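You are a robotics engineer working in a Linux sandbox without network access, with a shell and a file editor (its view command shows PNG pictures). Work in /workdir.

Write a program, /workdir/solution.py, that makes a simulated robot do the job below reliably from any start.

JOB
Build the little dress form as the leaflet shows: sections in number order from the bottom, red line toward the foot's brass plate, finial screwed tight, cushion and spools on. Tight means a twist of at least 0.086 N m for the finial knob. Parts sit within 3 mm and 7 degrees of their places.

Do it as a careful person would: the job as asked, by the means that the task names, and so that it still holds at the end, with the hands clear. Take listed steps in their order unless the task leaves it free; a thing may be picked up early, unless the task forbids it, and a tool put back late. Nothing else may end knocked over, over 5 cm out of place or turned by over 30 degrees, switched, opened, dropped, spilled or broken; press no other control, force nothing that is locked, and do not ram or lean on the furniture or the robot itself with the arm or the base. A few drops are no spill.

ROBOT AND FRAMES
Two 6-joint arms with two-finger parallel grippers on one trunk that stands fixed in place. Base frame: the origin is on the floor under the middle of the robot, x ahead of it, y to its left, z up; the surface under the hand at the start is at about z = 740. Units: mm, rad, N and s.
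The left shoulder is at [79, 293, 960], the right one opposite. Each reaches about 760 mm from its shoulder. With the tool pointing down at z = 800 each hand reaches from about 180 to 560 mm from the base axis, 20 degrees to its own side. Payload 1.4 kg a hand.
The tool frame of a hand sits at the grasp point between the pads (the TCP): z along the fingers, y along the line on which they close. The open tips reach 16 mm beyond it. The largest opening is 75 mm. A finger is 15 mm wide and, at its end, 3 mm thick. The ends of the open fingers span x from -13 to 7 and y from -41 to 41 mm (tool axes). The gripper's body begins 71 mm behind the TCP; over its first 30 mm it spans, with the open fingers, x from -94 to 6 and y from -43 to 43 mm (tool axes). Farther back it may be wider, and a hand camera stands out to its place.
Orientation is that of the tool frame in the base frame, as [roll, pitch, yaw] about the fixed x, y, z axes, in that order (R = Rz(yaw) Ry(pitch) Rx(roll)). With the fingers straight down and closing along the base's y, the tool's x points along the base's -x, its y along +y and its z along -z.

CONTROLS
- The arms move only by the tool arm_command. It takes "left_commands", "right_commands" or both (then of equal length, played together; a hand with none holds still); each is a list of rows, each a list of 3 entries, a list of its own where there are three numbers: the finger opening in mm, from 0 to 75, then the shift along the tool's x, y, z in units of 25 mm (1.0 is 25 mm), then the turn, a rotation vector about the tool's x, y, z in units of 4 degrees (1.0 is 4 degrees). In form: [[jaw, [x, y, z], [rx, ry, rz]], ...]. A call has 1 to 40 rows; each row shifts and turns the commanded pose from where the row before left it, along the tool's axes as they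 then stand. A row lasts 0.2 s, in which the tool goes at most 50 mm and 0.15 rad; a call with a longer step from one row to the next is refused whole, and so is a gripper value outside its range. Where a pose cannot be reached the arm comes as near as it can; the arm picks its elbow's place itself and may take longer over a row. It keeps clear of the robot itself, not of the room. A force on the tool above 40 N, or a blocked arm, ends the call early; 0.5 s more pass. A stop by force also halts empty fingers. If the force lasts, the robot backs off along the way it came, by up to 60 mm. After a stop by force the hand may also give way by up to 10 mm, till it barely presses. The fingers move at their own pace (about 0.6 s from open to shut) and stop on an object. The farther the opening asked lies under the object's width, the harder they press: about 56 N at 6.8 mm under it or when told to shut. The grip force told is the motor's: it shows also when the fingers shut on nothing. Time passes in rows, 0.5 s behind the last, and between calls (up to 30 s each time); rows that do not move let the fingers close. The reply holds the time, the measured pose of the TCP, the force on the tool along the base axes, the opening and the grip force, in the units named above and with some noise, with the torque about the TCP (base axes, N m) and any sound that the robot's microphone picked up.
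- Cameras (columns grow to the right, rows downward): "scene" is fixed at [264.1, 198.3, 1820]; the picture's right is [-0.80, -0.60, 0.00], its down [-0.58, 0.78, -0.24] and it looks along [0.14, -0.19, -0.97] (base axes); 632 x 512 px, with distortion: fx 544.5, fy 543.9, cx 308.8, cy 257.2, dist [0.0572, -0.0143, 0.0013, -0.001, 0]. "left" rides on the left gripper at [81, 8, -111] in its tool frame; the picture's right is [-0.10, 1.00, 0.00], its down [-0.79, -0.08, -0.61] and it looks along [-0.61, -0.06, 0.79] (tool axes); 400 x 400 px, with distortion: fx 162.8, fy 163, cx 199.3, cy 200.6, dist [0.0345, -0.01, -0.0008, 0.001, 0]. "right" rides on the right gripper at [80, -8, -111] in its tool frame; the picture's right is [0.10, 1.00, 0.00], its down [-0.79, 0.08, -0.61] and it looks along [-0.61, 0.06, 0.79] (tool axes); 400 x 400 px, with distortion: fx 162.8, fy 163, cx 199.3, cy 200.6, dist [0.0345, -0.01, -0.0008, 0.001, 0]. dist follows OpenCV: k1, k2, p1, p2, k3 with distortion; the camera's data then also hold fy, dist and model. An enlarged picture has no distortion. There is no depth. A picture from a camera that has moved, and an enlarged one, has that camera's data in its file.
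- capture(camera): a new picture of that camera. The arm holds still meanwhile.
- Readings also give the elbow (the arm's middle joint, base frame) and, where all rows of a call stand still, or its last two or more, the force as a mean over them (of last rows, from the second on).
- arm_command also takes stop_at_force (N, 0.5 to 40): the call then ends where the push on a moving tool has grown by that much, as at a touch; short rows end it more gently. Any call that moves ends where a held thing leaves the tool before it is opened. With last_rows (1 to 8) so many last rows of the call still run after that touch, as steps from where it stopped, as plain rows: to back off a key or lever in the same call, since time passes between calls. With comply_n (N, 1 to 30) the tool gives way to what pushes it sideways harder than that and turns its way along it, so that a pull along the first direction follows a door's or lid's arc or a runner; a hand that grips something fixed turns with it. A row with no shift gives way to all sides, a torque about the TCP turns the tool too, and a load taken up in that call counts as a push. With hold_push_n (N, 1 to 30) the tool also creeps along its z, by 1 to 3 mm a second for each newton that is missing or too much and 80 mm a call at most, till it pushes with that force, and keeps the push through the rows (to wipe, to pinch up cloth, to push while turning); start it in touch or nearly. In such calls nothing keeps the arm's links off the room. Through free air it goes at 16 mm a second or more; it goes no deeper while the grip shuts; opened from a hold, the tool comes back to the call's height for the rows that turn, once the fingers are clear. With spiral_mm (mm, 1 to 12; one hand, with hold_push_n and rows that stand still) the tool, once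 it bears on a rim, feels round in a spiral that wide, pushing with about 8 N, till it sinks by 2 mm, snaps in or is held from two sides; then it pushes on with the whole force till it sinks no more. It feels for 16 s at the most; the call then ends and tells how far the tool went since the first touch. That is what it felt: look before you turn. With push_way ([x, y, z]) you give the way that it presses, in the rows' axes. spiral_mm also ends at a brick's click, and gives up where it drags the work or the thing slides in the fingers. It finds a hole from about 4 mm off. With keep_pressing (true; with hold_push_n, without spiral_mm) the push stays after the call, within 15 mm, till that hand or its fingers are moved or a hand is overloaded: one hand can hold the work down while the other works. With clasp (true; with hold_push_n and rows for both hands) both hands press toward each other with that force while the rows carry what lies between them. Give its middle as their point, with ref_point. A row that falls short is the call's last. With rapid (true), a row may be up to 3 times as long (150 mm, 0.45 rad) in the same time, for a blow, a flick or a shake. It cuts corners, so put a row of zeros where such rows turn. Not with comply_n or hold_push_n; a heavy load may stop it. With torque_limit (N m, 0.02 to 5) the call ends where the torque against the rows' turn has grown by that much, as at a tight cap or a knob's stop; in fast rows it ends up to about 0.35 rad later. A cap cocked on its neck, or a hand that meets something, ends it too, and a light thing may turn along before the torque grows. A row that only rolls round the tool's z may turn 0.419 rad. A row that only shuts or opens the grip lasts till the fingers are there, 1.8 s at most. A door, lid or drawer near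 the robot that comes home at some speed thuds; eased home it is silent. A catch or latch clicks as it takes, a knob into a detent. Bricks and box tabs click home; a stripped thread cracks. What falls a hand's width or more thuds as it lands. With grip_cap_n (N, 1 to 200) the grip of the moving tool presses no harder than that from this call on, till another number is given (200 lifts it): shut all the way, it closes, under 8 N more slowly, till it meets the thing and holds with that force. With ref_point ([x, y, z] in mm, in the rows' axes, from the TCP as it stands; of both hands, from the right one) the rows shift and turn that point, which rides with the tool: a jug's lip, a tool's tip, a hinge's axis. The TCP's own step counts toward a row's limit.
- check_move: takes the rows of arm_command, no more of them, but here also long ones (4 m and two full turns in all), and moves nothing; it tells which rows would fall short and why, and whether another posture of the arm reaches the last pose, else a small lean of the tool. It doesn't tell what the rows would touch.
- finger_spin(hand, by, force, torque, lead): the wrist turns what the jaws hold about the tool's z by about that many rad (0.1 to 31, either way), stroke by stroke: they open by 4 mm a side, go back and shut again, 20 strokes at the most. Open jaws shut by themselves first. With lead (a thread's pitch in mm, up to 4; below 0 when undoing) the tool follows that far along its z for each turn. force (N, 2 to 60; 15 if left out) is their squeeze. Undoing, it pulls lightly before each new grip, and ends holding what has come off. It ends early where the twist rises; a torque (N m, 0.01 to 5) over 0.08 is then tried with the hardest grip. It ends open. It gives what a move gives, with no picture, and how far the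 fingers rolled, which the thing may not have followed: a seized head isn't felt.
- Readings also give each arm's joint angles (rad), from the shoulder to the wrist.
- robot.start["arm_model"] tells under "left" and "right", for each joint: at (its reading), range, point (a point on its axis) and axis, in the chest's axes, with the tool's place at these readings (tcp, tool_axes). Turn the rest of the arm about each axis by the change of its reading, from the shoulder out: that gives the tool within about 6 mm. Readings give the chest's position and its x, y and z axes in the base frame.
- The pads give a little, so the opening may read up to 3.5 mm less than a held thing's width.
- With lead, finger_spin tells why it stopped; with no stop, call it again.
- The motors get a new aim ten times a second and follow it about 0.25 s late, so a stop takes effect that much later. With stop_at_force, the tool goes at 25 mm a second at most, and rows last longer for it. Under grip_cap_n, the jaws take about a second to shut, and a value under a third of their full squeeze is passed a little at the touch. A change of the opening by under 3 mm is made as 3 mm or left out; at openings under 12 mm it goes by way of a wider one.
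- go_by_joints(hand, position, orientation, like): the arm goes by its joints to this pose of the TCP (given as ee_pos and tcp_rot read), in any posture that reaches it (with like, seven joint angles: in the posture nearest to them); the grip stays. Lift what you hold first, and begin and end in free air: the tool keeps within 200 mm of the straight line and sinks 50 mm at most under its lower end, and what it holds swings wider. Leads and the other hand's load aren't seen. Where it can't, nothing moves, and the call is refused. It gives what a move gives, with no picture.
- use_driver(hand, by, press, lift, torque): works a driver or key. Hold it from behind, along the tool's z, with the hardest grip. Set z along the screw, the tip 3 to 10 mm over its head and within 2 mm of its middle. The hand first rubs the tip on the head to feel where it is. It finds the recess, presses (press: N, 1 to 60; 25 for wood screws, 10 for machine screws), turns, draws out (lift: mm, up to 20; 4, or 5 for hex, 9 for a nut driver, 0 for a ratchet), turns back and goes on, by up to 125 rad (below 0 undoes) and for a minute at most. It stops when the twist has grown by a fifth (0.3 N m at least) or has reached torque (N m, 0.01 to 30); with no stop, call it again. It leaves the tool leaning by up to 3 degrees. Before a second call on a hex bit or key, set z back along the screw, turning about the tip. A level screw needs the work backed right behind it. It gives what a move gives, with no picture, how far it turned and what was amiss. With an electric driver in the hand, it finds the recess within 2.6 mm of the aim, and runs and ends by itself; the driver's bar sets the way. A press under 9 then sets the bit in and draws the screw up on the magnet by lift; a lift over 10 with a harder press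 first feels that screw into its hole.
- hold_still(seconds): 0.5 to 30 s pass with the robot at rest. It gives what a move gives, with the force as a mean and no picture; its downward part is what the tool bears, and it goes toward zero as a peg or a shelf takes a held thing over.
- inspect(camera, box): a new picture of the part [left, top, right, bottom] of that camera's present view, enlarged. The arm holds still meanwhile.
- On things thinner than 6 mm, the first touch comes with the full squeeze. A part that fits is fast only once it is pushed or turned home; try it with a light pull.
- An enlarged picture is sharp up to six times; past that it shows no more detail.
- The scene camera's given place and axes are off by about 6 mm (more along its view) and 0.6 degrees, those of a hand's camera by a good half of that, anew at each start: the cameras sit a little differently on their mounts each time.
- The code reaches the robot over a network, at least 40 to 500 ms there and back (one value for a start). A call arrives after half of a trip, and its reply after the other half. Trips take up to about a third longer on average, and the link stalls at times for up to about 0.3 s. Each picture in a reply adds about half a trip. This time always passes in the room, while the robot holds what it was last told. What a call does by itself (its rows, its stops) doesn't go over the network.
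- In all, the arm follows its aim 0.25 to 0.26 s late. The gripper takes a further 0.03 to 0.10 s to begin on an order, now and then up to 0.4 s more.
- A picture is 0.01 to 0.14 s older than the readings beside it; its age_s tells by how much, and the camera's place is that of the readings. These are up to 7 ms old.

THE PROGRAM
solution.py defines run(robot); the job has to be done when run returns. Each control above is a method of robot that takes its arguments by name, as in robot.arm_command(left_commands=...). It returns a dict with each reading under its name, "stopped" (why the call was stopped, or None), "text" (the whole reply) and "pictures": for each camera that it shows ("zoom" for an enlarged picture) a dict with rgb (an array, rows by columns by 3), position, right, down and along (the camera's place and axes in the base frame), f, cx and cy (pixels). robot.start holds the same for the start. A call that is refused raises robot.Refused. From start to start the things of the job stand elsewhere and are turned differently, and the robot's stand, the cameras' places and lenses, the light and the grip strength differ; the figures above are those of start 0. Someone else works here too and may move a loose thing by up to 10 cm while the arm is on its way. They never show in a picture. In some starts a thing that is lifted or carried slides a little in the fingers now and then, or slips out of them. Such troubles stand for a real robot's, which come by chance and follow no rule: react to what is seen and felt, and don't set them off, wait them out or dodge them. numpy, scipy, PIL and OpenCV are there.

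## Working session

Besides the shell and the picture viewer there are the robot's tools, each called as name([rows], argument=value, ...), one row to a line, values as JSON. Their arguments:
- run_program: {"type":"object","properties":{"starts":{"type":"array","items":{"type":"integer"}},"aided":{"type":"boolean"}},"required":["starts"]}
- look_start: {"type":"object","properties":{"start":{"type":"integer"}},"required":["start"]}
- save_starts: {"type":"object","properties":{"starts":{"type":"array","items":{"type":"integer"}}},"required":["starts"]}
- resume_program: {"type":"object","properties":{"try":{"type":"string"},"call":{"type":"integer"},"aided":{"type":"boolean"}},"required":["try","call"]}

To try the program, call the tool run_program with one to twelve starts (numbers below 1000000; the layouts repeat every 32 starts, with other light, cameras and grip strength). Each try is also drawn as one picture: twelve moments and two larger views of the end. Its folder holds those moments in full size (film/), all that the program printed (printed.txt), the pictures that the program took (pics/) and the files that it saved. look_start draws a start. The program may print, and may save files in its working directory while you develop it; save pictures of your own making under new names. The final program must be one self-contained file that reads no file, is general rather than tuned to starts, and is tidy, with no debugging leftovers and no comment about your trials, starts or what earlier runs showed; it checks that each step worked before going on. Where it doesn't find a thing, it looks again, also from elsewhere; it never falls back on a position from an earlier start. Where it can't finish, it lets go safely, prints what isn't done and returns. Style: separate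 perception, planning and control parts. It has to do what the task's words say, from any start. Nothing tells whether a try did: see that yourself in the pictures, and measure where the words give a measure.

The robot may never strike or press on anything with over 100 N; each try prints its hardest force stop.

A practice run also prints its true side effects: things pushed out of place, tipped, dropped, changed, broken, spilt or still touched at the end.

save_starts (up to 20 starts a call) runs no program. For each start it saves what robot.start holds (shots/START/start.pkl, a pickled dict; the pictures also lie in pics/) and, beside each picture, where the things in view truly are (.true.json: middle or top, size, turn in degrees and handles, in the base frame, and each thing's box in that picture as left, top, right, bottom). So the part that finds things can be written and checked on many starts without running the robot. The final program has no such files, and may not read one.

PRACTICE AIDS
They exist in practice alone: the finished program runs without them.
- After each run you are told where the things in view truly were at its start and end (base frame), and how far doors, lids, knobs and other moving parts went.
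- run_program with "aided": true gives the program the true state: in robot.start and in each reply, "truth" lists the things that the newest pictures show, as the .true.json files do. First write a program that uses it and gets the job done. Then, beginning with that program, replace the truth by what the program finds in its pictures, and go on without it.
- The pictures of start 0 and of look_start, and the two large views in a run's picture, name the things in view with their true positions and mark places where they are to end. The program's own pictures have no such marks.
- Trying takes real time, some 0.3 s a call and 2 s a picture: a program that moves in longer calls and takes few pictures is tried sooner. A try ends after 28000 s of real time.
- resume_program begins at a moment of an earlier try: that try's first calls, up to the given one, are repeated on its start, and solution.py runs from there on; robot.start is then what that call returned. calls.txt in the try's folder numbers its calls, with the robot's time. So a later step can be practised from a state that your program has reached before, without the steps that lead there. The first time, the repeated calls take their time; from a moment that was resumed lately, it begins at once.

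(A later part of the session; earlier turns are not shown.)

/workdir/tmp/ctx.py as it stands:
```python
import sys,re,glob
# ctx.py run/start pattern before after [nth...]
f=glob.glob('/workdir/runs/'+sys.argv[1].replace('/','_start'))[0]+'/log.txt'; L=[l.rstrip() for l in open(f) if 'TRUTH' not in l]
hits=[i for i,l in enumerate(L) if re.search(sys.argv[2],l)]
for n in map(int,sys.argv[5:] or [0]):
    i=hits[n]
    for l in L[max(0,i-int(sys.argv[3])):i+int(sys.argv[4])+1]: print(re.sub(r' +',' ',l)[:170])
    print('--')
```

```bash
cd /workdir && ls src && wc -l src/* && grep -n "MOST_LAG" src/* && grep -n "def turned_round" -A22 src/*.py | head -60
```

```text
a_geometry.py
b_shapes.py
c_vision.py
d_belief.py
e_eyes.py
f_planning.py
g_control.py
h_handling.py
i_building.py
j_job.py
kin0.py
models0.py
vis0.py
z_dev.py
   162 src/a_geometry.py
   266 src/b_shapes.py
   274 src/c_vision.py
   167 src/d_belief.py
   362 src/e_eyes.py
   441 src/f_planning.py
   200 src/g_control.py
   272 src/h_handling.py
   290 src/i_building.py
   149 src/j_job.py
    71 src/kin0.py
    64 src/models0.py
   112 src/vis0.py
   124 src/z_dev.py
  2954 total
src/g_control.py:16:MOST_LAG = 80.0
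src/g_control.py:71:        return q + self.bias + give * MOST_LAG / max(norm(give @ levers), MOST_LAG)
src/e_eyes.py:286:    def turned_round(self, view, name):
src/e_eyes.py-287-        """Whether a part that stands on the table fits the picture better with its front and back swapped."""
src/e_eyes.py-288-        if name in ROUND or name == "pole" or name in self.belief.holder or lean(self.belief.where(name)) > 0.1:
src/e_eyes.py-289-            return False
src/e_eyes.py-290-        seen, others = self.belief.expect(self.side, name)[0], self.hand_solids() + self.part_solids(name)
src/e_eyes.py-291-        believed, swapped = (Sighting(view, SHAPES[name], seen @ pose(rz(turn)), np.diag(on_table(3, 0.05)) ** 2,
src/e_eyes.py-292-                                      others, self.before_felt(name), 5.0).score for turn in (0, math.pi))
src/e_eyes.py-293-        note("way round", name, believed, swapped)
src/e_eyes.py-294-        return swapped > believed + 0.12
src/e_eyes.py-295-
src/e_eyes.py-296-    def vacated(self, view, name):
src/e_eyes.py-297-        """The share of a part's believed place that shows bare felt."""
src/e_eyes.py-298-        points = carry(self.belief.expect(self.side, name)[0], SHAPES[name].patches)
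src/e_eyes.py-299-        colours = sample(view.image, view.project(points)[None])
src/e_eyes.py-300-        return felt_share(colour_features(colours) - self.felt).mean()
src/e_eyes.py-301-
src/e_eyes.py-302-    def sweep(self, fixed=(), for_chart=False):
src/e_eyes.py-303-        """Takes a whole picture, checks the parts in it that aren't fixed, and names the things that are new."""
src/e_eyes.py-304-        view = self.glance()
src/e_eyes.py-305-        self.learn_felt(view)
src/e_eyes.py-306-        if for_chart:
src/e_eyes.py-307-            self.records.append((view, self.arm.q, self.belief.pushed[self.side], self.arm.gap))
src/e_eyes.py-308-        for name in sorted(self.belief.poses, key=lambda name: -SHAPES[name].size):
```

```bash
cd /workdir && grep -n "def recover" -A48 src/*.py | cut -d- -f3- | head -90
```

```text
src/h_handling.py:238:    def recover(self):
        """After a setback: gets the working hand clear and empty, and looks afresh."""
        side = self.busy
        if side is None:
            return
        arm, name = self.arms[side], self.load(side)
        arm.await_fingers()
        if name and (arm.gap < 1.5 or arm.jaw > 0):
            note("DROPPED", name)
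            self.lose(name)
            name = None
        if name is None and arm.jaw == 0:
            self.let_go(side)
        if self.clearance(side, arm.q) < 40:
            self.rise(side, HOVER)
        self.look_round(side)
        if name is None:
            return
        in_sight = self.eyes[side].confirm(name, IN_HAND * 2)
        target = self.planner.spot_for_load(name, side, arm.gap)
        if target is None:
            return self.unload(side)
        self.set_down(side, target, in_sight)

    def unload(self, side):
        """The last resort: lowers a load straight down till it all but touches something, and lets go."""
        now = self.belief.hand(side)
        poses = [shift(0, 0, -depth) @ now for depth in range(0, 400, 2)]
        free = list(itertools.takewhile(lambda T: self.belief.readings_for(side, T)[1] > 0.01
                                        and self.clearance(side, self.belief.readings_for(side, T)[0]) > 1, poses))
        if free:
            self.arms[side].glide(free[-1], 40)
        self.let_go(side)
        self.belief.forget(self.load(side))
        self.rise(side, HOVER)

src/i_building.py:140:    def recover(self):
        if "finial" in self.belief.holder and self.threaded():
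            self.leave(self.busy, "finial", THREAD)
        super().recover()
        if self.foot_moved:
            self.foot_moved = False
            self.belief.forget("foot")

    def lose(self, name):
        """A part that slips out over its seat may well have dropped onto it, or onto what sticks up there."""
        aside = self.offset(name)[:2] if self.belief.on_foot(name) and support_of(name) in self.built else [99, 99]
        if norm(aside) < max(6, 0.6 * SHAPES[name].radius):
            height = 2 if norm(aside) < 3 else min(PLACES[name][1], 12) - 2
            self.belief.put_on(name, support_of(name), self.seat_of(name) @ shift(*aside, height), DROPPED)
        else:
            self.belief.forget(name)

    def form_twist(self, side):
        """Looks at the top of the form; gives how far it is twisted clockwise against the foot."""
        eye, height = self.eyes[side], np.clip(self.offset("finial")[2], 0, THREAD + 1)
        view = eye.zoom(np.vstack([carry(self.belief.where(name), SHAPES[name].vertices)
                                   for name in ("shoulder", "finial")]), 8)
        if not any(eye.measure(view, "shoulder", 0.4, SWAYING * scale) for scale in (1, [3] * 3 + [1] * 3, 6)):
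            raise Setback("the shoulder doesn't show where it should")
        self.belief.put_on("finial", "shoulder", self.seat_of("finial") @ shift(0, 0, height), ON_STUD)
        if not any(eye.measure(view, "finial", 0.35, ON_STUD * scale) for scale in (0, [2, 2, 5, 1, 1, 0])):
            raise Setback("the finial doesn't show where it should")
        turned = -heading(inv(self.belief.where("foot")) @ self.belief.where("shoulder"))
        note("twist", math.degrees(turned), "height", self.offset("finial")[2], self.arms[side].force, float(self.arms[side].torque[2]))
        return turned

    def round_finial(self, strokes, azimuth):
        """The pose of a hand that is to grip the finial from an azimuth."""
        return pose(rz(azimuth), self.belief.where("finial")[:3, 3]) @ strokes.grasp.hand

    def come_to_finial(self):
        """Brings an open hand round the finial; gives the strokes that it can make there."""
        plans = [self.planner.plan_strokes(side) for side in sorted(SIDES, key=lambda side: side != self.busy)]
        strokes = next((plan for plan in plans if plan), None)
        if strokes is None:
            raise Setback("no hand can turn the finial")
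        side, middle = strokes.side, (strokes.first + strokes.last) / 2
        self.arms[side].jaw = strokes.grasp.opening
        self.hover(side, self.round_finial(strokes, middle), 28, 20, 10)
        self.form_twist(side)
        self.arms[side].glide(self.round_finial(strokes, middle))
        return strokes, middle

    def grip_finial(self, strokes, now, azimuth):
```

```bash
cd /workdir && cat src/g_control.py
```

```text
from f_planning import *

# ======================================================================================================
# Control
# ======================================================================================================

# How far each joint trails its command, by friction, once it has moved.
FRICTION = np.array([0.0045, 0.014, 0.007, 0.007, 0.0075, 0.0065])
# A swing of the joints that overcomes their friction and hardly shifts the tool.
SWING = np.array([0.005, 0.0135, -0.0105, 0.008, 0.008, 0.0065])
# What the command must add to the joints for the sag of an empty arm.
BIAS = np.array([0.0, -0.004, -0.001, -0.001, 0.0, 0.0])
# How hard the joints hold against a load, in N mm for each rad.
STIFFNESS = np.array([85e3, 85e3, 85e3, 10e3, 10e3, 10e3])
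# An arm that trails its command by much more than this counts as blocked.
MOST_LAG = 80.0


def paced(side, path, speed):
    """Postures, one to a row, along a chain of postures: easing in and out, at up to a speed in mm/s."""
    fine = np.vstack([np.linspace(a, b, 12, endpoint=False) for a, b in zip(path, path[1:])] + [path[-1]])
    poses = [forward(side, q) for q in fine]
    steps = np.array([twist(inv(A) @ B) for A, B in zip(poses, poses[1:])])
    lengths = np.max([norm(steps[:, :3], axis=1), 330 * norm(steps[:, 3:], axis=1),
                      280 * abs(np.diff(fine, axis=0)).max(1)], 0)
    way = np.concatenate([[0], np.cumsum(lengths + 1e-6)])
    ramp = 2 + int(speed / 80)
    count = int(way[-1] / (0.2 * speed)) + ramp
    pace = np.minimum((np.minimum(np.arange(count), np.arange(count)[::-1]) + 1) / ramp, 1)
    marks = np.cumsum(pace) / pace.sum() * way[-1]
    return list(np.column_stack([np.interp(marks, way, angles) for angles in fine.T]))


class Arm:
    """Moves one arm along joint paths and keeps the belief up with its readings."""

    def __init__(self, robot, belief, side):
        self.robot, self.belief, self.side = robot, belief, side
        self.jaw, self.camera_offsets, self.bias, self.weight = WIDEST, [], BIAS, 0.0
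        self.aim = self.read_joints(robot.start)
        self.take(robot.start)

    def read_joints(self, reply):
        q = np.delete(reply[f"{self.side}_joint angles"], 2) - np.array([0, 0, 1, 1, 1, 0]) * math.pi / 2
        return q * [-1, 1, 1, 1, -1, -1] if self.side == "left" else q

    def take(self, reply):
        self.q, self.gap = self.read_joints(reply), reply[f"{self.side}_finger_gap"]
        self.force = np.array(reply[f"{self.side}_force"])  # dev
        self.torque, self.stopped, self.fresh = reply[f"{self.side}_torque"], reply["stopped"], True
        if f"{self.side} hand out of reach" in reply["text"]:
            self.stopped = "a pose is out of reach"
        if self.stopped:
            self.aim = self.q
        self.belief.read(self.side, self.q, self.aim - self.command(self.q), self.weight)

    def read_camera(self, camera):
        """A picture's camera pose is a finer reading than the joints', but for a fixed offset."""
        T = camera @ inv(MOUNT[self.side])
        if self.fresh:
            self.camera_offsets.append(T[:3, 3] - forward(self.side, self.q)[:3, 3])
        T[:3, 3] -= np.mean(self.camera_offsets, 0)
        self.q, self.fresh = joints(self.side, T)[0], False
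        self.belief.read(self.side, self.q, self.aim - self.command(self.q), self.weight)

    def command(self, q, push=0.0):
        """The aim at which the arm rests at joint readings, bearing its load and pressing down with a force."""
        T, points, axes = chain(self.side, q)
        levers = np.cross(axes, T[:3, 3] - points)
        give = (self.weight - push) * levers[:, 2] / STIFFNESS
        return q + self.bias + give * MOST_LAG / max(norm(give @ levers), MOST_LAG)

    def order(self, control, aim, **arguments):
        try:
            reply = control(**arguments)
        except self.robot.Refused as refusal:
            raise Setback(str(refusal)) from refusal
        self.aim = aim
        self.take(reply)

    def jump(self, q):
        """Goes by joints through free air; afterwards the robot's command is known exactly."""
        T = forward(self.side, q)
        self.order(self.robot.go_by_joints, q, hand=self.side, position=T[:3, 3].tolist(),
                   orientation=Rotation.from_matrix(T[:3, :3]).as_euler("xyz").tolist())

    def play(self, aims, **options):
        """Plays one row for each aim."""
        for first in range(0, len(aims), 40):
            chunk = aims[first:first + 40]
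            poses = [forward(self.side, q) for q in [self.aim, *chunk]]
            steps = [twist(inv(A) @ B) for A, B in zip(poses, poses[1:])]
            rows = [[float(self.jaw), (step[:3] / 25).tolist(), (step[3:] / math.radians(4)).tolist()]
                    for step in steps]
            self.order(self.robot.arm_command, chunk[-1], **{f"{self.side}_commands": rows}, **options)
            if self.stopped:
                raise Setback(self.stopped)

    def follow(self, postures, speed=200.0):
        """Goes through postures and comes to rest in the last."""
        self.bias = BIAS
        aims = [self.command(q) for q in postures]
        aims[-1] += np.sign(postures[-1] - [self.q, *postures][-2]) * FRICTION
        self.play(paced(self.side, [self.aim, *aims], speed) + [aims[-1]] * 2)
        self.jump(aims[-1])

    def line(self, T):
        """Joint readings along the straight way to a true tool pose."""
        now = self.belief.hand(self.side)
        count = int(norm(T[:3, 3] - now[:3, 3]) / 15) + 1
        path = [self.belief.readings_for(self.side, blend(now, T, (k + 1) / count)) for k in range(count)]
        if path[-1][1] < 0:
            raise Setback("a pose is out of reach")
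        return [q for q, _ in path]

    def glide(self, T, speed=60.0):
        """Takes the tool straight to a true pose, leading each joint by its friction or by the lead that it has."""
        path = self.line(T)
        way = np.clip((path[-1] - self.q) / 0.004, -1, 1)
        lead = way * np.clip(np.sign(way) * (self.aim - self.command(self.q)), FRICTION, 1.7 * FRICTION)
        self.play(paced(self.side, [self.aim, *(self.command(q) + lead for q in path)], speed))

    def trace(self, poses, speed=150.0, **options):
        """Takes the tool through true poses, leading each joint by its friction in the way that it then moves."""
        path = paced(self.side, [self.q] + [self.belief.readings_for(self.side, T)[0] for T in poses], speed)
        leads = np.clip(np.diff([self.q, *path], axis=0) / 0.002, -1, 1) * FRICTION
        self.play([self.command(q) + lead for q, lead in zip(path, leads)], **options)

    def miss(self, T):
        """How far the tool is short of a pose."""
        return T[:3, 3] - self.belief.hand(self.side)[:3, 3]

    def ease(self, T, speed=60.0):
        """Goes straight to a pose and swings out there, which leaves the joints free of their friction."""
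        path = self.line(T)
        aims = [self.command(q) for q in path]
        approach = paced(self.side, [self.aim, *aims], speed) if norm(self.miss(T)) > 4 else []
        swings = [aims[-1] + size * (-1) ** k * SWING for k, size in enumerate(np.linspace(1.9, 0.5, 8))]
        self.play(approach + [aim for aim in swings for _ in range(2)] + aims[-1:])
        self.bias = self.bias + 0.5 * np.clip(path[-1] - self.q, -0.03, 0.03)

    def settle(self, T, across, along, tries=3):
        """Eases to a pose till it is met sideways and in height."""
        for _ in range(tries):
            self.ease(T)
            miss = self.miss(T)
            note("settle", miss)
            if norm(miss[:2]) < across and abs(miss[2]) < along:
                break

    def hoist(self, T, weight):
        """Lifts a heavy load to a pose, and corrects the guess of its weight by how far the arm sags."""
        for share in (0.35, 0.7, 1.0):
            self.weight = share * weight
            self.glide(self.belief.hand(self.side))
        for _ in range(4):
            self.glide(T, 25)
            note("hoist", self.weight, self.miss(T), self.force)
            if abs(self.miss(T)[2]) < 9:
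                break
            self.weight = float(np.clip(self.weight + self.miss(T)[2] / 5, 0, 15))

    def wiggle(self, poses, push):
        """Goes through poses with swinging joints, which keeps friction away, and at the last presses down."""
        path = [self.belief.readings_for(self.side, T)[0] for T in poses]
        aims = [self.command(q) for q in path] + [self.command(path[-1], push * min(k / 5, 1)) for k in range(8)]
        sizes = [1.9] * (len(aims) - 2) + [1.1, 0.0]
        self.play([aim + size * (-1) ** k * SWING for k, (aim, size) in enumerate(zip(aims, sizes)) for _ in range(2)])

    def relax(self):
        """Stays in place, neither pressing nor bearing anything."""
        self.weight, self.bias = 0.0, BIAS if self.weight else self.bias
        self.glide(self.belief.hand(self.side))

    def shut(self, force):
        self.jaw = 0.0
        self.play([self.aim] * 3, grip_cap_n=force)

    def open(self, jaw):
        self.jaw = min(jaw, WIDEST)
        self.pause()

    def pause(self):
        self.play([self.aim] * 3)

    def await_fingers(self):
        """Fingers that have lost their load close slowly under a gentle grip; waits till they are still."""
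        for _ in range(8):
            before = self.gap
            self.pause()
            if abs(self.gap - before) < 0.5:
                break

    def steady(self):
        """A stretched arm swings on after a move; waits till it is still."""
        for _ in range(8 if self.fresh and self.q[2] < STRETCHED else 0):
            before = self.q
            self.pause()
            if abs(self.q - before).max() < 0.003:
                break
```

```bash
cd /workdir && python3 tmp/ctx.py 048/410 "blocked" 6 4 | cut -c1-220 | head -70
```

```text
[c213 p96 t312] settle [1.3 0.4 2.4]
[c215 p97 t314] measure foot q=0.54 n=186 px=0.52 True 2.06 chi=12
[c215 p97 t314] way round foot 0.59 0.62
[c215 p97 t314] at [-2.4 -0.9 -5.8]
[c216 p97 t316] again glide [ 1. -0. 0.6]
[c217 p97 t317] gripped foot gap 19.90 width 20.00 force [-3.1 -0.4 0.2] moved [0.8 0.2 1.1]
[c221 p97 t325] STOPPED arm_command stopped in row 10 (right hand): the arm was blocked; the commanded pose is now the measured one
[c221 p97 t325] SETBACK stopped in row 10 (right hand): the arm was blocked; the commanded pose is now the measured one
[c223 p97 t330] STOPPED arm_command stopped in row 12 (right hand): the arm was blocked; the commanded pose is now the measured one
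[c223 p97 t330] SETBACK stopped in row 12 (right hand): the arm was blocked; the commanded pose is now the measured one
[c225 p97 t335] STOPPED arm_command stopped in row 12 (right hand): the arm was blocked; the commanded pose is now the measured one
--
```

```bash
cd /workdir && grep -n "c221 p97" -A26 runs/048_start410/log.txt | cut -c1-200; sed -n 1,237p src/h_handling.py
```

```text
323:[c221 p97 t325] STOPPED arm_command stopped in row 10 (right hand): the arm was blocked; the commanded pose is now the measured one 
324:[c221 p97 t325] SETBACK stopped in row 10 (right hand): the arm was blocked; the commanded pose is now the measured one 
325-[c223 p97 t330] STOPPED arm_command stopped in row 12 (right hand): the arm was blocked; the commanded pose is now the measured one 
326-[c223 p97 t330] SETBACK stopped in row 12 (right hand): the arm was blocked; the commanded pose is now the measured one 
327-[c225 p97 t335] STOPPED arm_command stopped in row 12 (right hand): the arm was blocked; the commanded pose is now the measured one 
328-[c225 p97 t335] SETBACK stopped in row 12 (right hand): the arm was blocked; the commanded pose is now the measured one 
329-[c227 p98 t336] measure section 1 q=0.87 n=105 px=1.29 True 1.98  chi=23
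330-[c227 p98 t336] measure section 7 q=0.74 n=15 px=1.95 True 1.11  chi=1
331-[c227 p98 t336] measure pole q=0.71 n=34 px=2.08 True 1.45  chi=5
332-[c227 p98 t336] measure cushion q=0.72 n=27 px=1.85 True 0.88  chi=2
333-[c227 p98 t336] measure blue spool q=0.75 n=51 px=1.38 True 0.70  chi=3
334-[c228 p99 t336] measure foot q=0.60 n=206 px=0.51 True 11.22  chi=0
335-[c231 p100 t344] measure section 5 q=0.89 n=73 px=1.33 True 1.95  chi=3
336-[c231 p100 t344] measure neck q=0.92 n=83 px=0.78 True 0.84  chi=4
337-[c232 p101 t344] measure foot q=0.51 n=175 px=0.51 True 5.07  chi=0
338-[c233 p101 t350] settle [-5.5  5.5 -0.9] 
339-[c234 p101 t355] settle [-3.5  3.2 -2.7] 
340-[c235 p101 t359] settle [-3.6  1.7 -2.4] 
341-[c237 p101 t362] down [-3.8  2.6 -0.1] [ 0.8 -0.1 -6. ] 
342-[c241 p102 t368] measure foot q=0.70 n=247 px=0.51 True 5.89  chi=2
343-[c241 p102 t368] way round foot 0.91 0.64 
344-[c241 p102 t368] ===== place_foot foot 
345-[c241 p102 t368] plan foot fit right 1.38 0.38 0.00 
346-[c244 p103 t374] measure foot q=0.77 n=277 px=0.54 True 4.41  chi=1
347-[c244 p103 t374] way round foot 0.93 0.66 
348-[c245 p104 t374] measure shoulder q=0.59 n=19 px=3.45 True 2.15  chi=2
349-[c245 p104 t374] measure section 2 q=0.83 n=64 px=1.89 True 1.25  chi=9
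350-[c245 p104 t374] measure hem board q=0.60 n=21 px=3.83 True 1.77  chi=1
from g_control import *

# ======================================================================================================
# Skills: getting about, taking parts and putting them down
# ======================================================================================================

# Lookouts of the left arm, mirrored for the right: bearing and distance from the shoulder, height, turn, tilt.
LOOKOUTS = [(0.0, 310, 1000, 0.0, 0.05), (0.35, 400, 980, -0.9, 0.25), (0.3, 260, 990, -1.5, 0.05),
            (0.75, 270, 990, -0.3, 0.0), (0.35, 470, 980, 0.3, 0.3), (0.0, 450, 1000, 0.0, 0.3),
            (-0.25, 470, 940, 1.1, 0.35), (0.0, 300, 1020, 1.2, 0.55), (-0.24, 280, 1030, 0.9, 0.33),
            (-0.6, 480, 990, 0.45, 0.42), (-0.8, 340, 980, -0.6, 0.1), (-0.8, 400, 950, -0.75, 0.4)]
# How far a search strays from them, so that each one sees the table anew.
STRAYING = np.array([0.1, 20, 15, 0.25, 0.06])
PARKED = (0.6, 230, 1000, 0.0, 0.2)
# How far a part may shift and turn in the fingers.
IN_HAND = np.array([1.2, 0.7, 1.2, 0.03, 0.04, 0.02])
# The same for a part on the form, between two looks.
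ON_FORM = np.array([0.7, 0.7, 0.3, 0.006, 0.006, 0.01])
# How far the hand may be off the place of a grip.
GRIP_PLAY = np.array([2.5, 2.5, 1.6])
# Grips: one that leaves the cushion round, one that doesn't roll a part with slanting sides, and the hardest.
SOFT_SQUEEZE, SQUEEZE, FULL_GRIP = 6.0, 16.0, 200.0
FOOT_WEIGHT = 11.5


class Handling:
    """Works with one arm at a time, while the other is parked."""

    def __init__(self, robot):
        self.belief = Belief()
        self.arms = {side: Arm(robot, self.belief, side) for side in SIDES}
        self.eyes = {side: Eye(robot, self.belief, arm) for side, arm in self.arms.items()}
        self.planner, self.charted, self.busy, self.built = None, False, None, []
        self.random = np.random.default_rng(0)

    def load(self, side):
        return next((name for name, holder in self.belief.holder.items() if holder == side), None)

    def bulk(self, side):
        """The opening of a hand, and its load with the pose in it."""
        arm, name = self.arms[side], self.load(side)
        return max(arm.gap, arm.jaw), name and (name, self.belief.poses[name])

    def clearance(self, side, q):
        return self.planner.room().clearance(side, q, *self.bulk(side))

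    def route(self, side, q):
        return self.planner.room().route(side, self.arms[side].q, q, *self.bulk(side))

    def travel(self, side, q):
        """Takes an arm through the room to a posture, after parking the other."""
        if self.busy not in (None, side):
            self.park()
        self.busy, route = side, self.route(side, q)
        if route is None:
            raise Setback("there is no free way")
        self.arms[side].follow(route, 140 if self.load(side) else 200)

    def park(self):
        if self.busy:
            self.travel(self.busy, posture(self.busy, *PARKED))
            self.busy = None

    def hover(self, side, T, *heights):
        """Travels to the first of some heights above a tool pose that is in reach."""
        for height in heights:
            q, margin = self.belief.readings_for(side, shift(0, 0, height) @ T)
            if margin > 0.03:
                return self.travel(side, q)
        raise Setback("a pose is out of reach")

    def rise(self, side, height):
        """Lifts a hand straight up as far as it reaches, or else up and back."""
        now = self.belief.hand(side)
        for way, share in itertools.product((UP, 0.6 * (UP - now[:3, 2])), (1, 0.7, 0.45)):
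            T = shift(*way * share * height) @ now
            if self.belief.readings_for(side, T)[1] > 0.02:
                return self.arms[side].glide(T)

    def survey(self):
        """Goes round all lookouts, high above the table: finds the parts, charts the rest, calibrates the arms."""
        for side, arm in self.arms.items():
            arm.jump(posture(side, *PARKED))
        for side, arm in self.arms.items():
            checks = 0
            for lookout in LOOKOUTS:
                arm.follow([posture(side, *lookout)])
                if checks < 2:
                    checks += self.eyes[side].check_fingers()
                self.eyes[side].sweep(for_chart=True)
            arm.follow([posture(side, *PARKED)])
        self.chart()

    def chart(self):
        """A part that is still missing counts as a fixture, so only a chart made with all of them found is final."""
        self.planner = Planner(self.belief, *chart_table(self.eyes.values(), self.belief))
        self.charted = len(self.belief.poses) == len(SHAPES)

    def look_round(self, side, *fixed):
        """Checks the loose parts in sight. What was built goes along when the foot is moved."""
        self.eyes[side].sweep([*fixed, *self.built[1:]])
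        for name in self.built[1:]:
            if "foot" not in self.belief.poses:
                self.belief.forget(name)
            elif name not in self.belief.poses:
                self.belief.put_on(name, "foot", self.belief.where("foot") @ PLACES[name][0], ON_FORM * 2)

    def search(self):
        """Goes round the lookouts till no part is missing."""
        for eye in self.eyes.values():
            eye.tried.clear()
        for side in sorted(SIDES, key=lambda side: side != self.busy):
            lookouts = LOOKOUTS + STRAYING * self.random.uniform(-1, 1, np.shape(LOOKOUTS))
            postures = [q for q, margin in (joints(side, lookout_pose(side, *at)) for at in lookouts) if margin > 0.03]
            self.arms[side].jaw = WIDEST
            while postures:
                q = postures.pop(np.argmin([norm(q - self.arms[side].q) for q in postures]))
                if self.clearance(side, q) > 20 and self.route(side, q):
                    self.travel(side, q)
                    self.look_round(side)
                    if len(self.belief.poses) == len(SHAPES):
                        return
        raise Setback("can't find: " + ", ".join(name for name in ORDER if name not in self.belief.poses))

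    def approach(self, move):
        """Brings the open hand over a part and makes sure of it and of its neighbours."""
        name, side = move.name, move.side
        self.arms[side].jaw = move.grasp.opening
        self.hover(side, self.belief.where(name) @ move.grasp.hand, HOVER + 15, HOVER, 25)
        if not self.eyes[side].confirm(name, IN_HAND if self.belief.on_foot(name) else on_table(1.5, 0.04)):
            self.belief.forget(name)
            raise Setback(f"the {name} isn't where it was")
        self.look_round(side, name)

    def grip(self, move):
        """Brings the fingers round a part, by sight, and closes them."""
        name, side, grasp = move.name, move.side, move.grasp
        arm, eye, belief = self.arms[side], self.eyes[side], self.belief
        T = belief.where(name) @ grasp.hand
        if self.planner.room(name).reaches(side, T, grasp.opening, HOVER) < 1.5:
            raise Setback(f"there is no room to take the {name}")
        arm.settle(shift(0, 0, 22) @ T, 2.0, 4.0, 2)
        arm.glide(T)
        if not eye.confirm(name, on_table(0.7, 0.015)):
            raise Setback(f"the {name} isn't between the fingers")
        T = belief.where(name) @ grasp.hand
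        note("at", arm.miss(T))
        for correct in (arm.glide, arm.glide, arm.ease, arm.glide):
            if norm(arm.miss(T) / GRIP_PLAY) > 1:
                correct(T)
                note("again", correct.__name__, arm.miss(T))
        if norm(arm.miss(T) / GRIP_PLAY) > 4:
            raise Setback(f"the hand doesn't get to the {name}")
        held = inv(T) @ shift(*arm.miss(T)) @ belief.where(name)
        held[1, 3] = inv(grasp.hand)[1, 3]
        arm.shut(SOFT_SQUEEZE if name == "cushion" else SQUEEZE if grasp.width > 24 else FULL_GRIP)
        note("gripped", name, "gap", arm.gap, "width", grasp.width, "force", arm.force, "moved", arm.miss(T))
        least, most = 0.85 * grasp.width - 2, 1.05 * grasp.width + 2.5
        if belief.fallen(name):
            least, most = 3, grasp.opening - 3
        if not least < arm.gap < most:
            raise Setback(f"the fingers didn't close on the {name}")
        belief.put(name, held, IN_HAND, side)

    def pick(self, move):
        name, side = move.name, move.side
        self.grip(move)
        if name == "foot":
            self.arms[side].hoist(shift(0, 0, 27) @ self.belief.hand(side), FOOT_WEIGHT)
        else:
            self.rise(side, 22 + self.belief.on_foot(name) * PLACES[name][1])
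        self.check_load(side)
        note("lifted", name, "gap", self.arms[side].gap, "force", self.arms[side].force, "moved", twist(move.grasp.hand @ self.belief.poses[name]) * [1, 1, 1, 57, 57, 57])

    def slide(self, move):
        """Draws a part that lies too far out over the felt: the foot half lifted, the cushion under a fingertip."""
        name, side, grasp = move.name, move.side, move.grasp
        arm, T = self.arms[side], self.belief.where(name) @ grasp.hand
        if grasp.width:
            self.grip(move)
        else:
            arm.settle(shift(0, 0, 14) @ T, 2.0, 3.0)
            arm.glide(T, 25)
            self.belief.put(name, inv(grasp.hand), IN_HAND, side)
        arm.weight = FOOT_WEIGHT / 2 if grasp.width else -2.5
        arm.glide(T, 25)
        arm.glide(move.target @ grasp.hand, 35)
        note("slid", arm.miss(move.target @ grasp.hand), arm.force)
        self.release(side)

    def check_load(self, side, by_sight=True):
        name = self.load(side)
        if self.arms[side].gap < 1.5 or by_sight and not self.eyes[side].confirm(name, IN_HAND):
            raise Setback(f"the {name} isn't in the hand as it should be")

    def hand_for(self, name, target):
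        """The tool pose that gives a held part a pose; a round part keeps its present turn."""
        if name in ROUND:
            target = target @ pose(rz(heading(inv(target) @ self.belief.where(name))))
        return target @ inv(self.belief.poses[name])

    def let_go(self, side):
        arm = self.arms[side]
        arm.relax()
        if arm.gap > 1.5:
            arm.open(arm.gap + 14)

    def set_down(self, side, target, by_sight=True):
        arm, belief, name = self.arms[side], self.belief, self.load(side)
        self.hover(side, target @ inv(belief.poses[name]), 25, 15)
        self.look_round(side)
        self.check_load(side, by_sight)
        T = self.hand_for(name, target)
        if self.planner.room().reaches(side, T, arm.gap + 12, 15) < 1.5:
            raise Setback(f"there is no room to put the {name} down")
        arm.settle(shift(0, 0, 12) @ T, 4.0, 2.5, 3)
        for depth in (1.5, 3.5, 6.0):
            arm.glide(shift(0, 0, -depth) @ T, 30)
            if arm.miss(T)[2] > -1.0:
                break
        note("down", arm.miss(T), arm.force)
        self.release(side)

    def release(self, side):
        """Leaves a held part on the table, and sees how it has come to rest."""
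        belief, name = self.belief, self.load(side)
        now = belief.where(name)
        self.let_go(side)
        belief.put(name, standing(*now[:2, 3], heading(now)), on_table(1, 0.02))
        self.rise(side, HOVER)
        if lean(now) > 0.15 or not self.eyes[side].confirm(name, on_table(2, 0.04)):
            belief.forget(name)
            self.look_round(side)

    def lose(self, name):
        self.belief.forget(name)
```

```bash
cd /workdir && cat src/j_job.py; sed -n 1,139p src/i_building.py
```

```text
from i_building import *

# ======================================================================================================
# The job
# ======================================================================================================

MOST_TRIES = 8


class Job(Building):
    """Decides from the state of the work what comes next, and tries again after a setback."""

    def __init__(self, robot):
        super().__init__(robot)
        self.handy, self.tight, self.straight = set(), False, False
        self.tries, self.moves = collections.Counter(), collections.defaultdict(list)

    def plan(self, name, way, ghosts=(), away_from=None):
        return self.planner.plan(name, way, ghosts, self.moves[name], away_from)

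    def begin(self, move):
        """Should the move fail, its grasp is less likely to be chosen again."""
        self.moves[move.name].append(move)
        self.approach(move)

    def shift_part(self, move):
        self.begin(move)
        if move.way == "slide":
            self.slide(move)
        else:
            self.pick(move)
            self.set_down(move.side, move.target)
        if move.name in self.belief.poses and not self.belief.fallen(move.name):
            self.moves[move.name].clear()

    def stage(self, name):
        """Stands a part on a handier spot of the table, or else moves a neighbour that hems it in."""
        for part in [name] + [other for other in self.planner.neighbours(name) if other not in self.built]:
            moves = [self.plan(part, way, away_from=None if part == name else name) for way in ("lift", "slide")]
            if any(moves):
                return self.shift_part(min(filter(None, moves), key=lambda move: move.cost))
        raise Setback(f"no hand can take the {name}")

    def place_foot(self, name):
        """Stands the foot where both hands reach the top of the form, with its plate toward the robot if that works."""
        move = self.plan(name, "fit")
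        if move is None:
            return self.stage(name)
        self.shift_part(move)
        if math.sin(heading(move.target)) < 0 or self.tries["place_foot", name] > 1:
            self.built.append(name)

    def make_handy(self, name):
        """Sees to it that a part can be taken for building once the form has grown to its place."""
        if self.tries["make_handy", name] > 3 or self.plan(name, "fit", ORDER[1:ORDER.index(name)]):
            self.handy.add(name)
        else:
            self.stage(name)

    def add(self, name):
        move = self.plan(name, "fit")
        if move is None:
            return self.stage(name)
        self.begin(move)
        if not (self.belief.on_foot(name) and self.seated(move.side, name)):
            self.pick(move)
            self.fit(move)
        self.built.append(name)

    def find(self, name):
        """A bare foot that has been moved is stood on its site again."""
        if self.built == [name]:
            self.built.clear()
        self.search()

    def fasten(self, name):
        self.tighten()
        self.tight = True

    def finish(self, name):
        offsets = self.review(self.straighten())
        turns = [abs(offset[5]) for part, offset in offsets.items() if part in SECTIONS + ["hem board", "shoulder"]]
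        if len(turns) < 5 or ndimage.median_filter(turns, 3, mode="mirror").max() > 0.08:
            raise Setback("the form isn't seen to be straight")
        self.straight = True

    def next_step(self):
        """The next thing to do and the part that it is about, or None when all is done."""
        left = [name for name in ORDER if name not in self.built]
        missing = [name for name in ORDER if name not in self.belief.poses]
        if missing:
            return self.find, missing[0]
        if not self.charted:
            self.chart()
        self.planner.amend_chart()
        fallen = [name for name in left if self.belief.fallen(name)]
        if fallen:
            return self.stage, fallen[0]
        if "foot" in left:
            blocking = [name for name in left[1:] if self.planner.in_the_way(name)]
            return (self.stage, blocking[0]) if blocking else (self.place_foot, "foot")
        self.planner.site = self.belief.where("foot").copy()
        awkward = [name for name in left if name not in self.handy]
        if awkward:
            return self.make_handy, min(awkward, key=lambda name: self.belief.where(name)[0, 3])
        if left:
            return self.add, left[0]
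        if not self.tight:
            return self.fasten, "finial"
        return None if self.straight else (self.finish, "finial")

    def attempt(self, action, *arguments):
        """Tells whether an action went through; whatever stops it counts as a setback."""
        try:
            action(*arguments)
        except Exception as setback:
            print("Setback:", setback)
            note("SETBACK", str(setback) if isinstance(setback, Setback) else "CRASH " + __import__("traceback").format_exc())
            return False
        return True

    def work(self):
        while step := self.next_step():
            key = step[0].__name__, step[1]
            self.tries[key] += 1
            note("=====", *key)
            if self.tries[key] > MOST_TRIES:
                break
            if not self.attempt(*step) and not any(self.attempt(self.recover) for _ in range(4)):
                break

    def withdraw(self):
        if self.busy and self.load(self.busy):
            self.attempt(self.unload, self.busy)
        self.attempt(self.park)

    def report(self):
        left = [name for name in ORDER if name not in self.built]
        undone = (f"not on the form: {', '.join(left)}" if left else "the finial isn't tight" if not self.tight
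                  else None if self.straight else "the form isn't seen to be straight")
        print(f"Not finished: {undone}." if undone else "The dress form is built and its finial is tight.")


def run(robot):
    job = Job(robot)
    if job.attempt(job.survey) or job.attempt(job.survey):
        job.attempt(job.work)
        job.withdraw()
    job.report()
from h_handling import *

# ======================================================================================================
# Skills: fitting parts and tightening the finial
# ======================================================================================================

# How far the top of the form may shift and turn while the finial is turned, and the finial against that top.
SWAYING, ON_STUD = np.array([1.0, 1.0, 0.3, 0.004, 0.004, 0.08]), np.array([0.5, 0.5, 0.6, 0.015, 0.015, 0.01])
# How far a part may lie from under the place where it slipped out.
DROPPED = np.array([3.0, 3.0, 4.0, 0.1, 0.1, 0.06])
# How hard a part is pressed home.
PUSH = 3.0
# How high the finial stands over its seat when its thread begins to take.
THREAD = 6.0
# Turning the finial twists the form: first by the play of its joints, then like a spring of about 0.6 N m a rad.
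PLAY_TWIST, TIGHT_TWIST, MOST_TWIST = 0.27, 0.5, 0.57
# What the wrist must feel beyond the free running of the finial, in N m: well over the 0.086 that count as tight.
TIGHT_TORQUE = 0.12
# Swings of the form's top that leave each joint in the middle of its play.
SWAYS = (0.22, -0.18, 0.14, -0.1, 0.06, -0.03, 0.0)


def support_of(name):
    return "foot" if name in ORDER[1:5] else "shoulder" if name == "finial" else ORDER[ORDER.index(name) - 1]


class Building(Handling):
    """Puts held parts on the form by sight, and works the finial."""

    foot_moved = False

    def seat_of(self, name):
        """The pose in which a part sits on the one under it; of alike ones, that nearest to its present turn."""
        under = support_of(name)
        seat = self.belief.where(under) @ inv(PLACES[under][0]) @ PLACES[name][0]
        step = 1e-3 if name in ROUND else math.pi / 2 if name == "pole" else math.tau
        if under == "pole":
            quarters = round(heading(inv(seat) @ self.belief.where("foot")) / (math.pi / 2))
            seat = seat @ pose(rz(quarters * math.pi / 2))
        return seat @ pose(rz(step * round(heading(inv(seat) @ self.belief.where(name)) / step)))

    def offset(self, name):
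        """The twist from a part's seat to where it is."""
        return twist(inv(self.seat_of(name)) @ self.belief.where(name))

    def over_seat(self, name, height, turn=0.0):
        """The tool pose that holds a part at a height over its seat."""
        return self.seat_of(name) @ pose(rz(turn), UP * height) @ inv(self.belief.poses[name])

    def watch(self, side, name, scales=(0.5, 2), least=0.4):
        """Measures a part, and the one under it with ever more allowance for a move; tells whether that one shows."""
        eye, under = self.eyes[side], support_of(name)
        points = [carry(T, SHAPES[name].vertices) for T in (self.belief.where(name), self.seat_of(name))]
        if under != "foot":
            vertices = SHAPES[under].vertices
            points.append(carry(self.belief.where(under), vertices[vertices[:, 2] > SHAPES[under].height - 48]))
        view = eye.zoom(np.vstack(points), 25 if under == "foot" else 8)
        if not any(eye.measure(view, name, least, IN_HAND * scale) for scale in (0.33, 1, 3, 7)):
            raise Setback(f"the {name} doesn't show where it should")
        spread = SWAYING if name == "finial" else ON_FORM
        return any(eye.measure(view, under, 0.4 if scale < 4 else 0.6, spread * scale) for scale in scales)

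    def sight_seat(self, side, name, scales=(0.5, 2)):
        """Makes sure of a held part and of its seat. A foot that doesn't show has been moved."""
        if not self.watch(side, name, scales):
            self.foot_moved = support_of(name) == "foot"
            raise Setback(f"the {support_of(name)} doesn't show where it should")

    def align(self, side, name, height):
        """Brings a held part to a height right over its seat."""
        for _ in range(4):
            self.arms[side].ease(self.over_seat(name, height))
            self.sight_seat(side, name)
            note("align", self.offset(name) * [1, 1, 1, 57, 57, 57])
            if norm(self.offset(name)[:2]) < 1.1:
                break

    def lower(self, side, name, floor):
        """Wiggles a part in at its entry, and on down to a height over its seat. The cushion's hole narrows late."""
        arm, entry = self.arms[side], PLACES[name][1] - 6 * (name == "cushion")
        height, stuck = self.offset(name)[2], 0
        while height > floor + 0.8 and stuck < 2:
            aim = floor - 0.5 if height < entry - 5 else max(entry - 2.5, floor - 0.5)
            heights = np.linspace(height, aim, int(abs(height - aim) / 2.2) + 2)[1:]
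            arm.wiggle([self.over_seat(name, h) for h in heights], PUSH)
            stuck += self.offset(name)[2] > height - 1.5
            height = self.offset(name)[2]
            note("down", aim, self.offset(name)[:3], "force", arm.force)
        arm.relax()

    def fit(self, move):
        """Puts the held part on the form. The finial is only started on its thread."""
        name, side = move.name, move.side
        arm, belief, entry = self.arms[side], self.belief, PLACES[name][1]
        floor = THREAD * (name == "finial")
        self.hover(side, move.target @ inv(belief.poses[name]), entry + 26, entry + 18, entry + 12)
        self.check_load(side)
        self.sight_seat(side, name, (2, 6, 16))
        for _ in range(3):
            self.align(side, name, entry + 6)
            self.lower(side, name, floor)
            if name == "finial":
                arm.trace([self.over_seat(name, floor - 2, -0.1 * (k + 1)) for k in range(10)])
            self.watch(side, name)
            note("seated", self.offset(name) * [1, 1, 1, 57, 57, 57])
            if self.offset(name)[2] < max(entry - 4, floor + 0.8) and norm(self.offset(name)[3:5]) < 0.07:
                break
            if name == "finial":
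                arm.trace([self.over_seat(name, entry + 2, 0.1 * (k + 1)) for k in range(10)])
            arm.glide(self.over_seat(name, entry + 8), 25)
        else:
            raise Setback(f"the {name} won't go on")
        self.leave(side, name, floor)
        if not self.seated(side, name):
            raise Setback(f"the {name} doesn't sit right")

    def leave(self, side, name, height):
        """Lets go of a part that has come down to a height over its seat."""
        T = self.seat_of(name) @ shift(0, 0, height)
        self.let_go(side)
        self.belief.put_on(name, support_of(name), T, ON_FORM * 2)
        self.rise(side, 28)

    def threaded(self):
        """Whether the finial is so far down its stud that it would lift the shoulder with it."""
        if "neck" not in self.built or not self.belief.on_foot("finial"):
            return False
        offset = self.offset("finial")
        return norm(offset[:2]) < 6 and offset[2] < THREAD + 1.5 and norm(offset[3:]) < 0.15

    def seated(self, side, name):
        """Whether a part that has been let go plainly shows on its seat, or the finial on its thread."""
        self.watch(side, name, least=0.55)
        offset = self.offset(name)
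        note("left", offset * [1, 1, 1, 57, 57, 57])
        if name == "finial":
            return self.threaded()
        return norm(offset[:2]) < 2.5 and abs(offset[2]) < 2.0 and norm(offset[3:]) < 0.1
```

```bash
cd /workdir && grep -n -i "sag\|heavy\|FOOT" src/f_planning.py | cut -c1-170; for r in runs/04[3-8]_start*; do f=$r/log.txt; [ -f $f ] && grep -H "hoist\|STOPPED" $f | head -3 | cut -c1-150; done | sed 's/runs\///; s/\/log.txt//' | awk '{print}' | grep -v "hoist 11.5" | head -50
```

```text
7:# Each part in the leaflet's order: its place on the foot, and how far above that it starts to engage.
8:PLACES = {"foot": (shift(0, 0, 0), 0.0), "blue spool": (shift(-PIN, 0, 12), 34.4), "cushion": (shift(0, 0, 12), 20.0),
35:        "foot": [Hold(14.5, 0, square_on)],
49:    """Hand poses in the frame of an upright part. Firm ones are good for building with, and for lifting the foot."""
53:        if x or name == "foot":
55:        if name == "foot":
57:        tilts = TILTS[:4] if firm and name == "foot" else TILTS[-8:] if roll else TILTS
273:        """Whether a part lies where the foot is to stand or where the hands work round it."""
287:        if name == "foot":
310:        others = self.room(name, ghosts=["foot"]).points
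359:            grasps = grasps_of(name, side, False) if name == "foot" else hooks_of_cushion() if name == "cushion" else []
361:        return grasps_of(name, side, False), [] if name == "foot" else self.places_on_table(name, side, away_from)
365:        rise = PLACES[name][1] + 14 if fitting and name != "foot" else 25
043_start224:[c143 p67 t174] STOPPED arm_command stopped in row 1 (right hand): the force on the tool passed its limit at 40 N (the readi
043_start227:[c196 p95 t238] STOPPED arm_command stopped in row 8 (right hand): the held thing left the tool; the commanded pose is now t
043_start227:[c240 p114 t294] STOPPED arm_command stopped in row 8 (right hand): the held thing left the tool; the commanded pose is now 
043_start229:[c497 p195 t894] STOPPED arm_command stopped in row 21 (right hand): the held thing left the tool; the commanded pose is now
043_start231:[c477 p182 t812] STOPPED arm_command stopped in row 10 (left hand): the held thing left the tool; the commanded pose is now 
043_start234:[c525 p211 t952] STOPPED arm_command stopped in row 10 (left hand): the held thing left the tool; the commanded pose is now 
043_start242:[c519 p206 t936] STOPPED arm_command stopped in row 15 (right hand): the held thing left the tool; the commanded pose is now
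044_start232:[c241 p106 t459] STOPPED arm_command stopped in row 14 (right hand): the held thing left the tool; the commanded pose is now
044_start235:[c618 p229 t1103] STOPPED arm_command stopped in row 7 (right hand): the held thing left the tool; the commanded pose is now
044_start237:[c560 p199 t1000] STOPPED arm_command stopped in row 1 (right hand): the held thing left the tool; the commanded pose is now
044_start239:[c193 p92 t306] STOPPED arm_command stopped in row 9 (right hand): the arm was blocked; the commanded pose is now the measur
044_start239:[c219 p99 t349] STOPPED arm_command stopped in row 9 (right hand): the arm was blocked; the commanded pose is now the measur
044_start245:[c526 p191 t1010] STOPPED arm_command stopped in row 4 (right hand): the held thing left the tool; the commanded pose is now
044_start246:[c143 p74 t193] STOPPED arm_command stopped in row 6 (right hand): the held thing left the tool; the commanded pose is now t
045_start325:[c364 p144 t743] STOPPED arm_command stopped in row 9 (right hand): the held thing left the tool; the commanded pose is now 
045_start327:[c596 p221 t1077] STOPPED arm_command stopped in row 7 (right hand): the held thing left the tool; the commanded pose is now
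045_start327:[c654 p238 t1177] STOPPED arm_command stopped in row 4 (left hand): the held thing left the tool; the commanded pose is now 
045_start332:[c162 p78 t221] STOPPED arm_command stopped in row 9 (left hand): the held thing left the tool; the commanded pose is now th
045_start338:[c622 p234 t1157] STOPPED arm_command stopped in row 7 (right hand): the held thing left the tool; the commanded pose is now
047_start344:[c159 p70 t237] STOPPED arm_command stopped in row 6 (right hand): the held thing left the tool; the commanded pose is now t
047_start346:[c201 p91 t308] STOPPED arm_command stopped in row 4 (right hand): the arm was blocked; the commanded pose is now the measur
047_start347:[c369 p149 t607] STOPPED arm_command stopped in row 4 (right hand): the held thing left the tool; the commanded pose is now 
048_start387:[c672 p252 t1254] STOPPED arm_command stopped in row 1 (right hand): the held thing left the tool; the commanded pose is now
048_start399:[c148 p77 t216] STOPPED arm_command stopped in row 5 (right hand): the held thing left the tool; the commanded pose is now t
048_start399:[c164 p82 t245] STOPPED arm_command stopped in row 4 (right hand): the held thing left the tool; the commanded pose is now t
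048_start399:[c225 p101 t364] STOPPED arm_command stopped in row 9 (right hand): the arm was blocked; the commanded pose is now the measu
048_start405:[c714 p262 t1360] STOPPED arm_command stopped in row 8 (right hand): the held thing left the tool; the commanded pose is now
048_start406:[c561 p209 t985] STOPPED arm_command stopped in row 5 (right hand): the held thing left the tool; the commanded pose is now 
048_start406:[c562 p209 t985] STOPPED arm_command stopped in row 1 (right hand): the held thing left the tool; the commanded pose is now 
048_start410:[c151 p78 t201] STOPPED arm_command stopped in row 8 (left hand): the held thing left the tool; the commanded pose is now th
048_start410:[c221 p97 t325] STOPPED arm_command stopped in row 10 (right hand): the arm was blocked; the commanded pose is now the measu
048_start410:[c223 p97 t330] STOPPED arm_command stopped in row 12 (right hand): the arm was blocked; the commanded pose is now the measu
```

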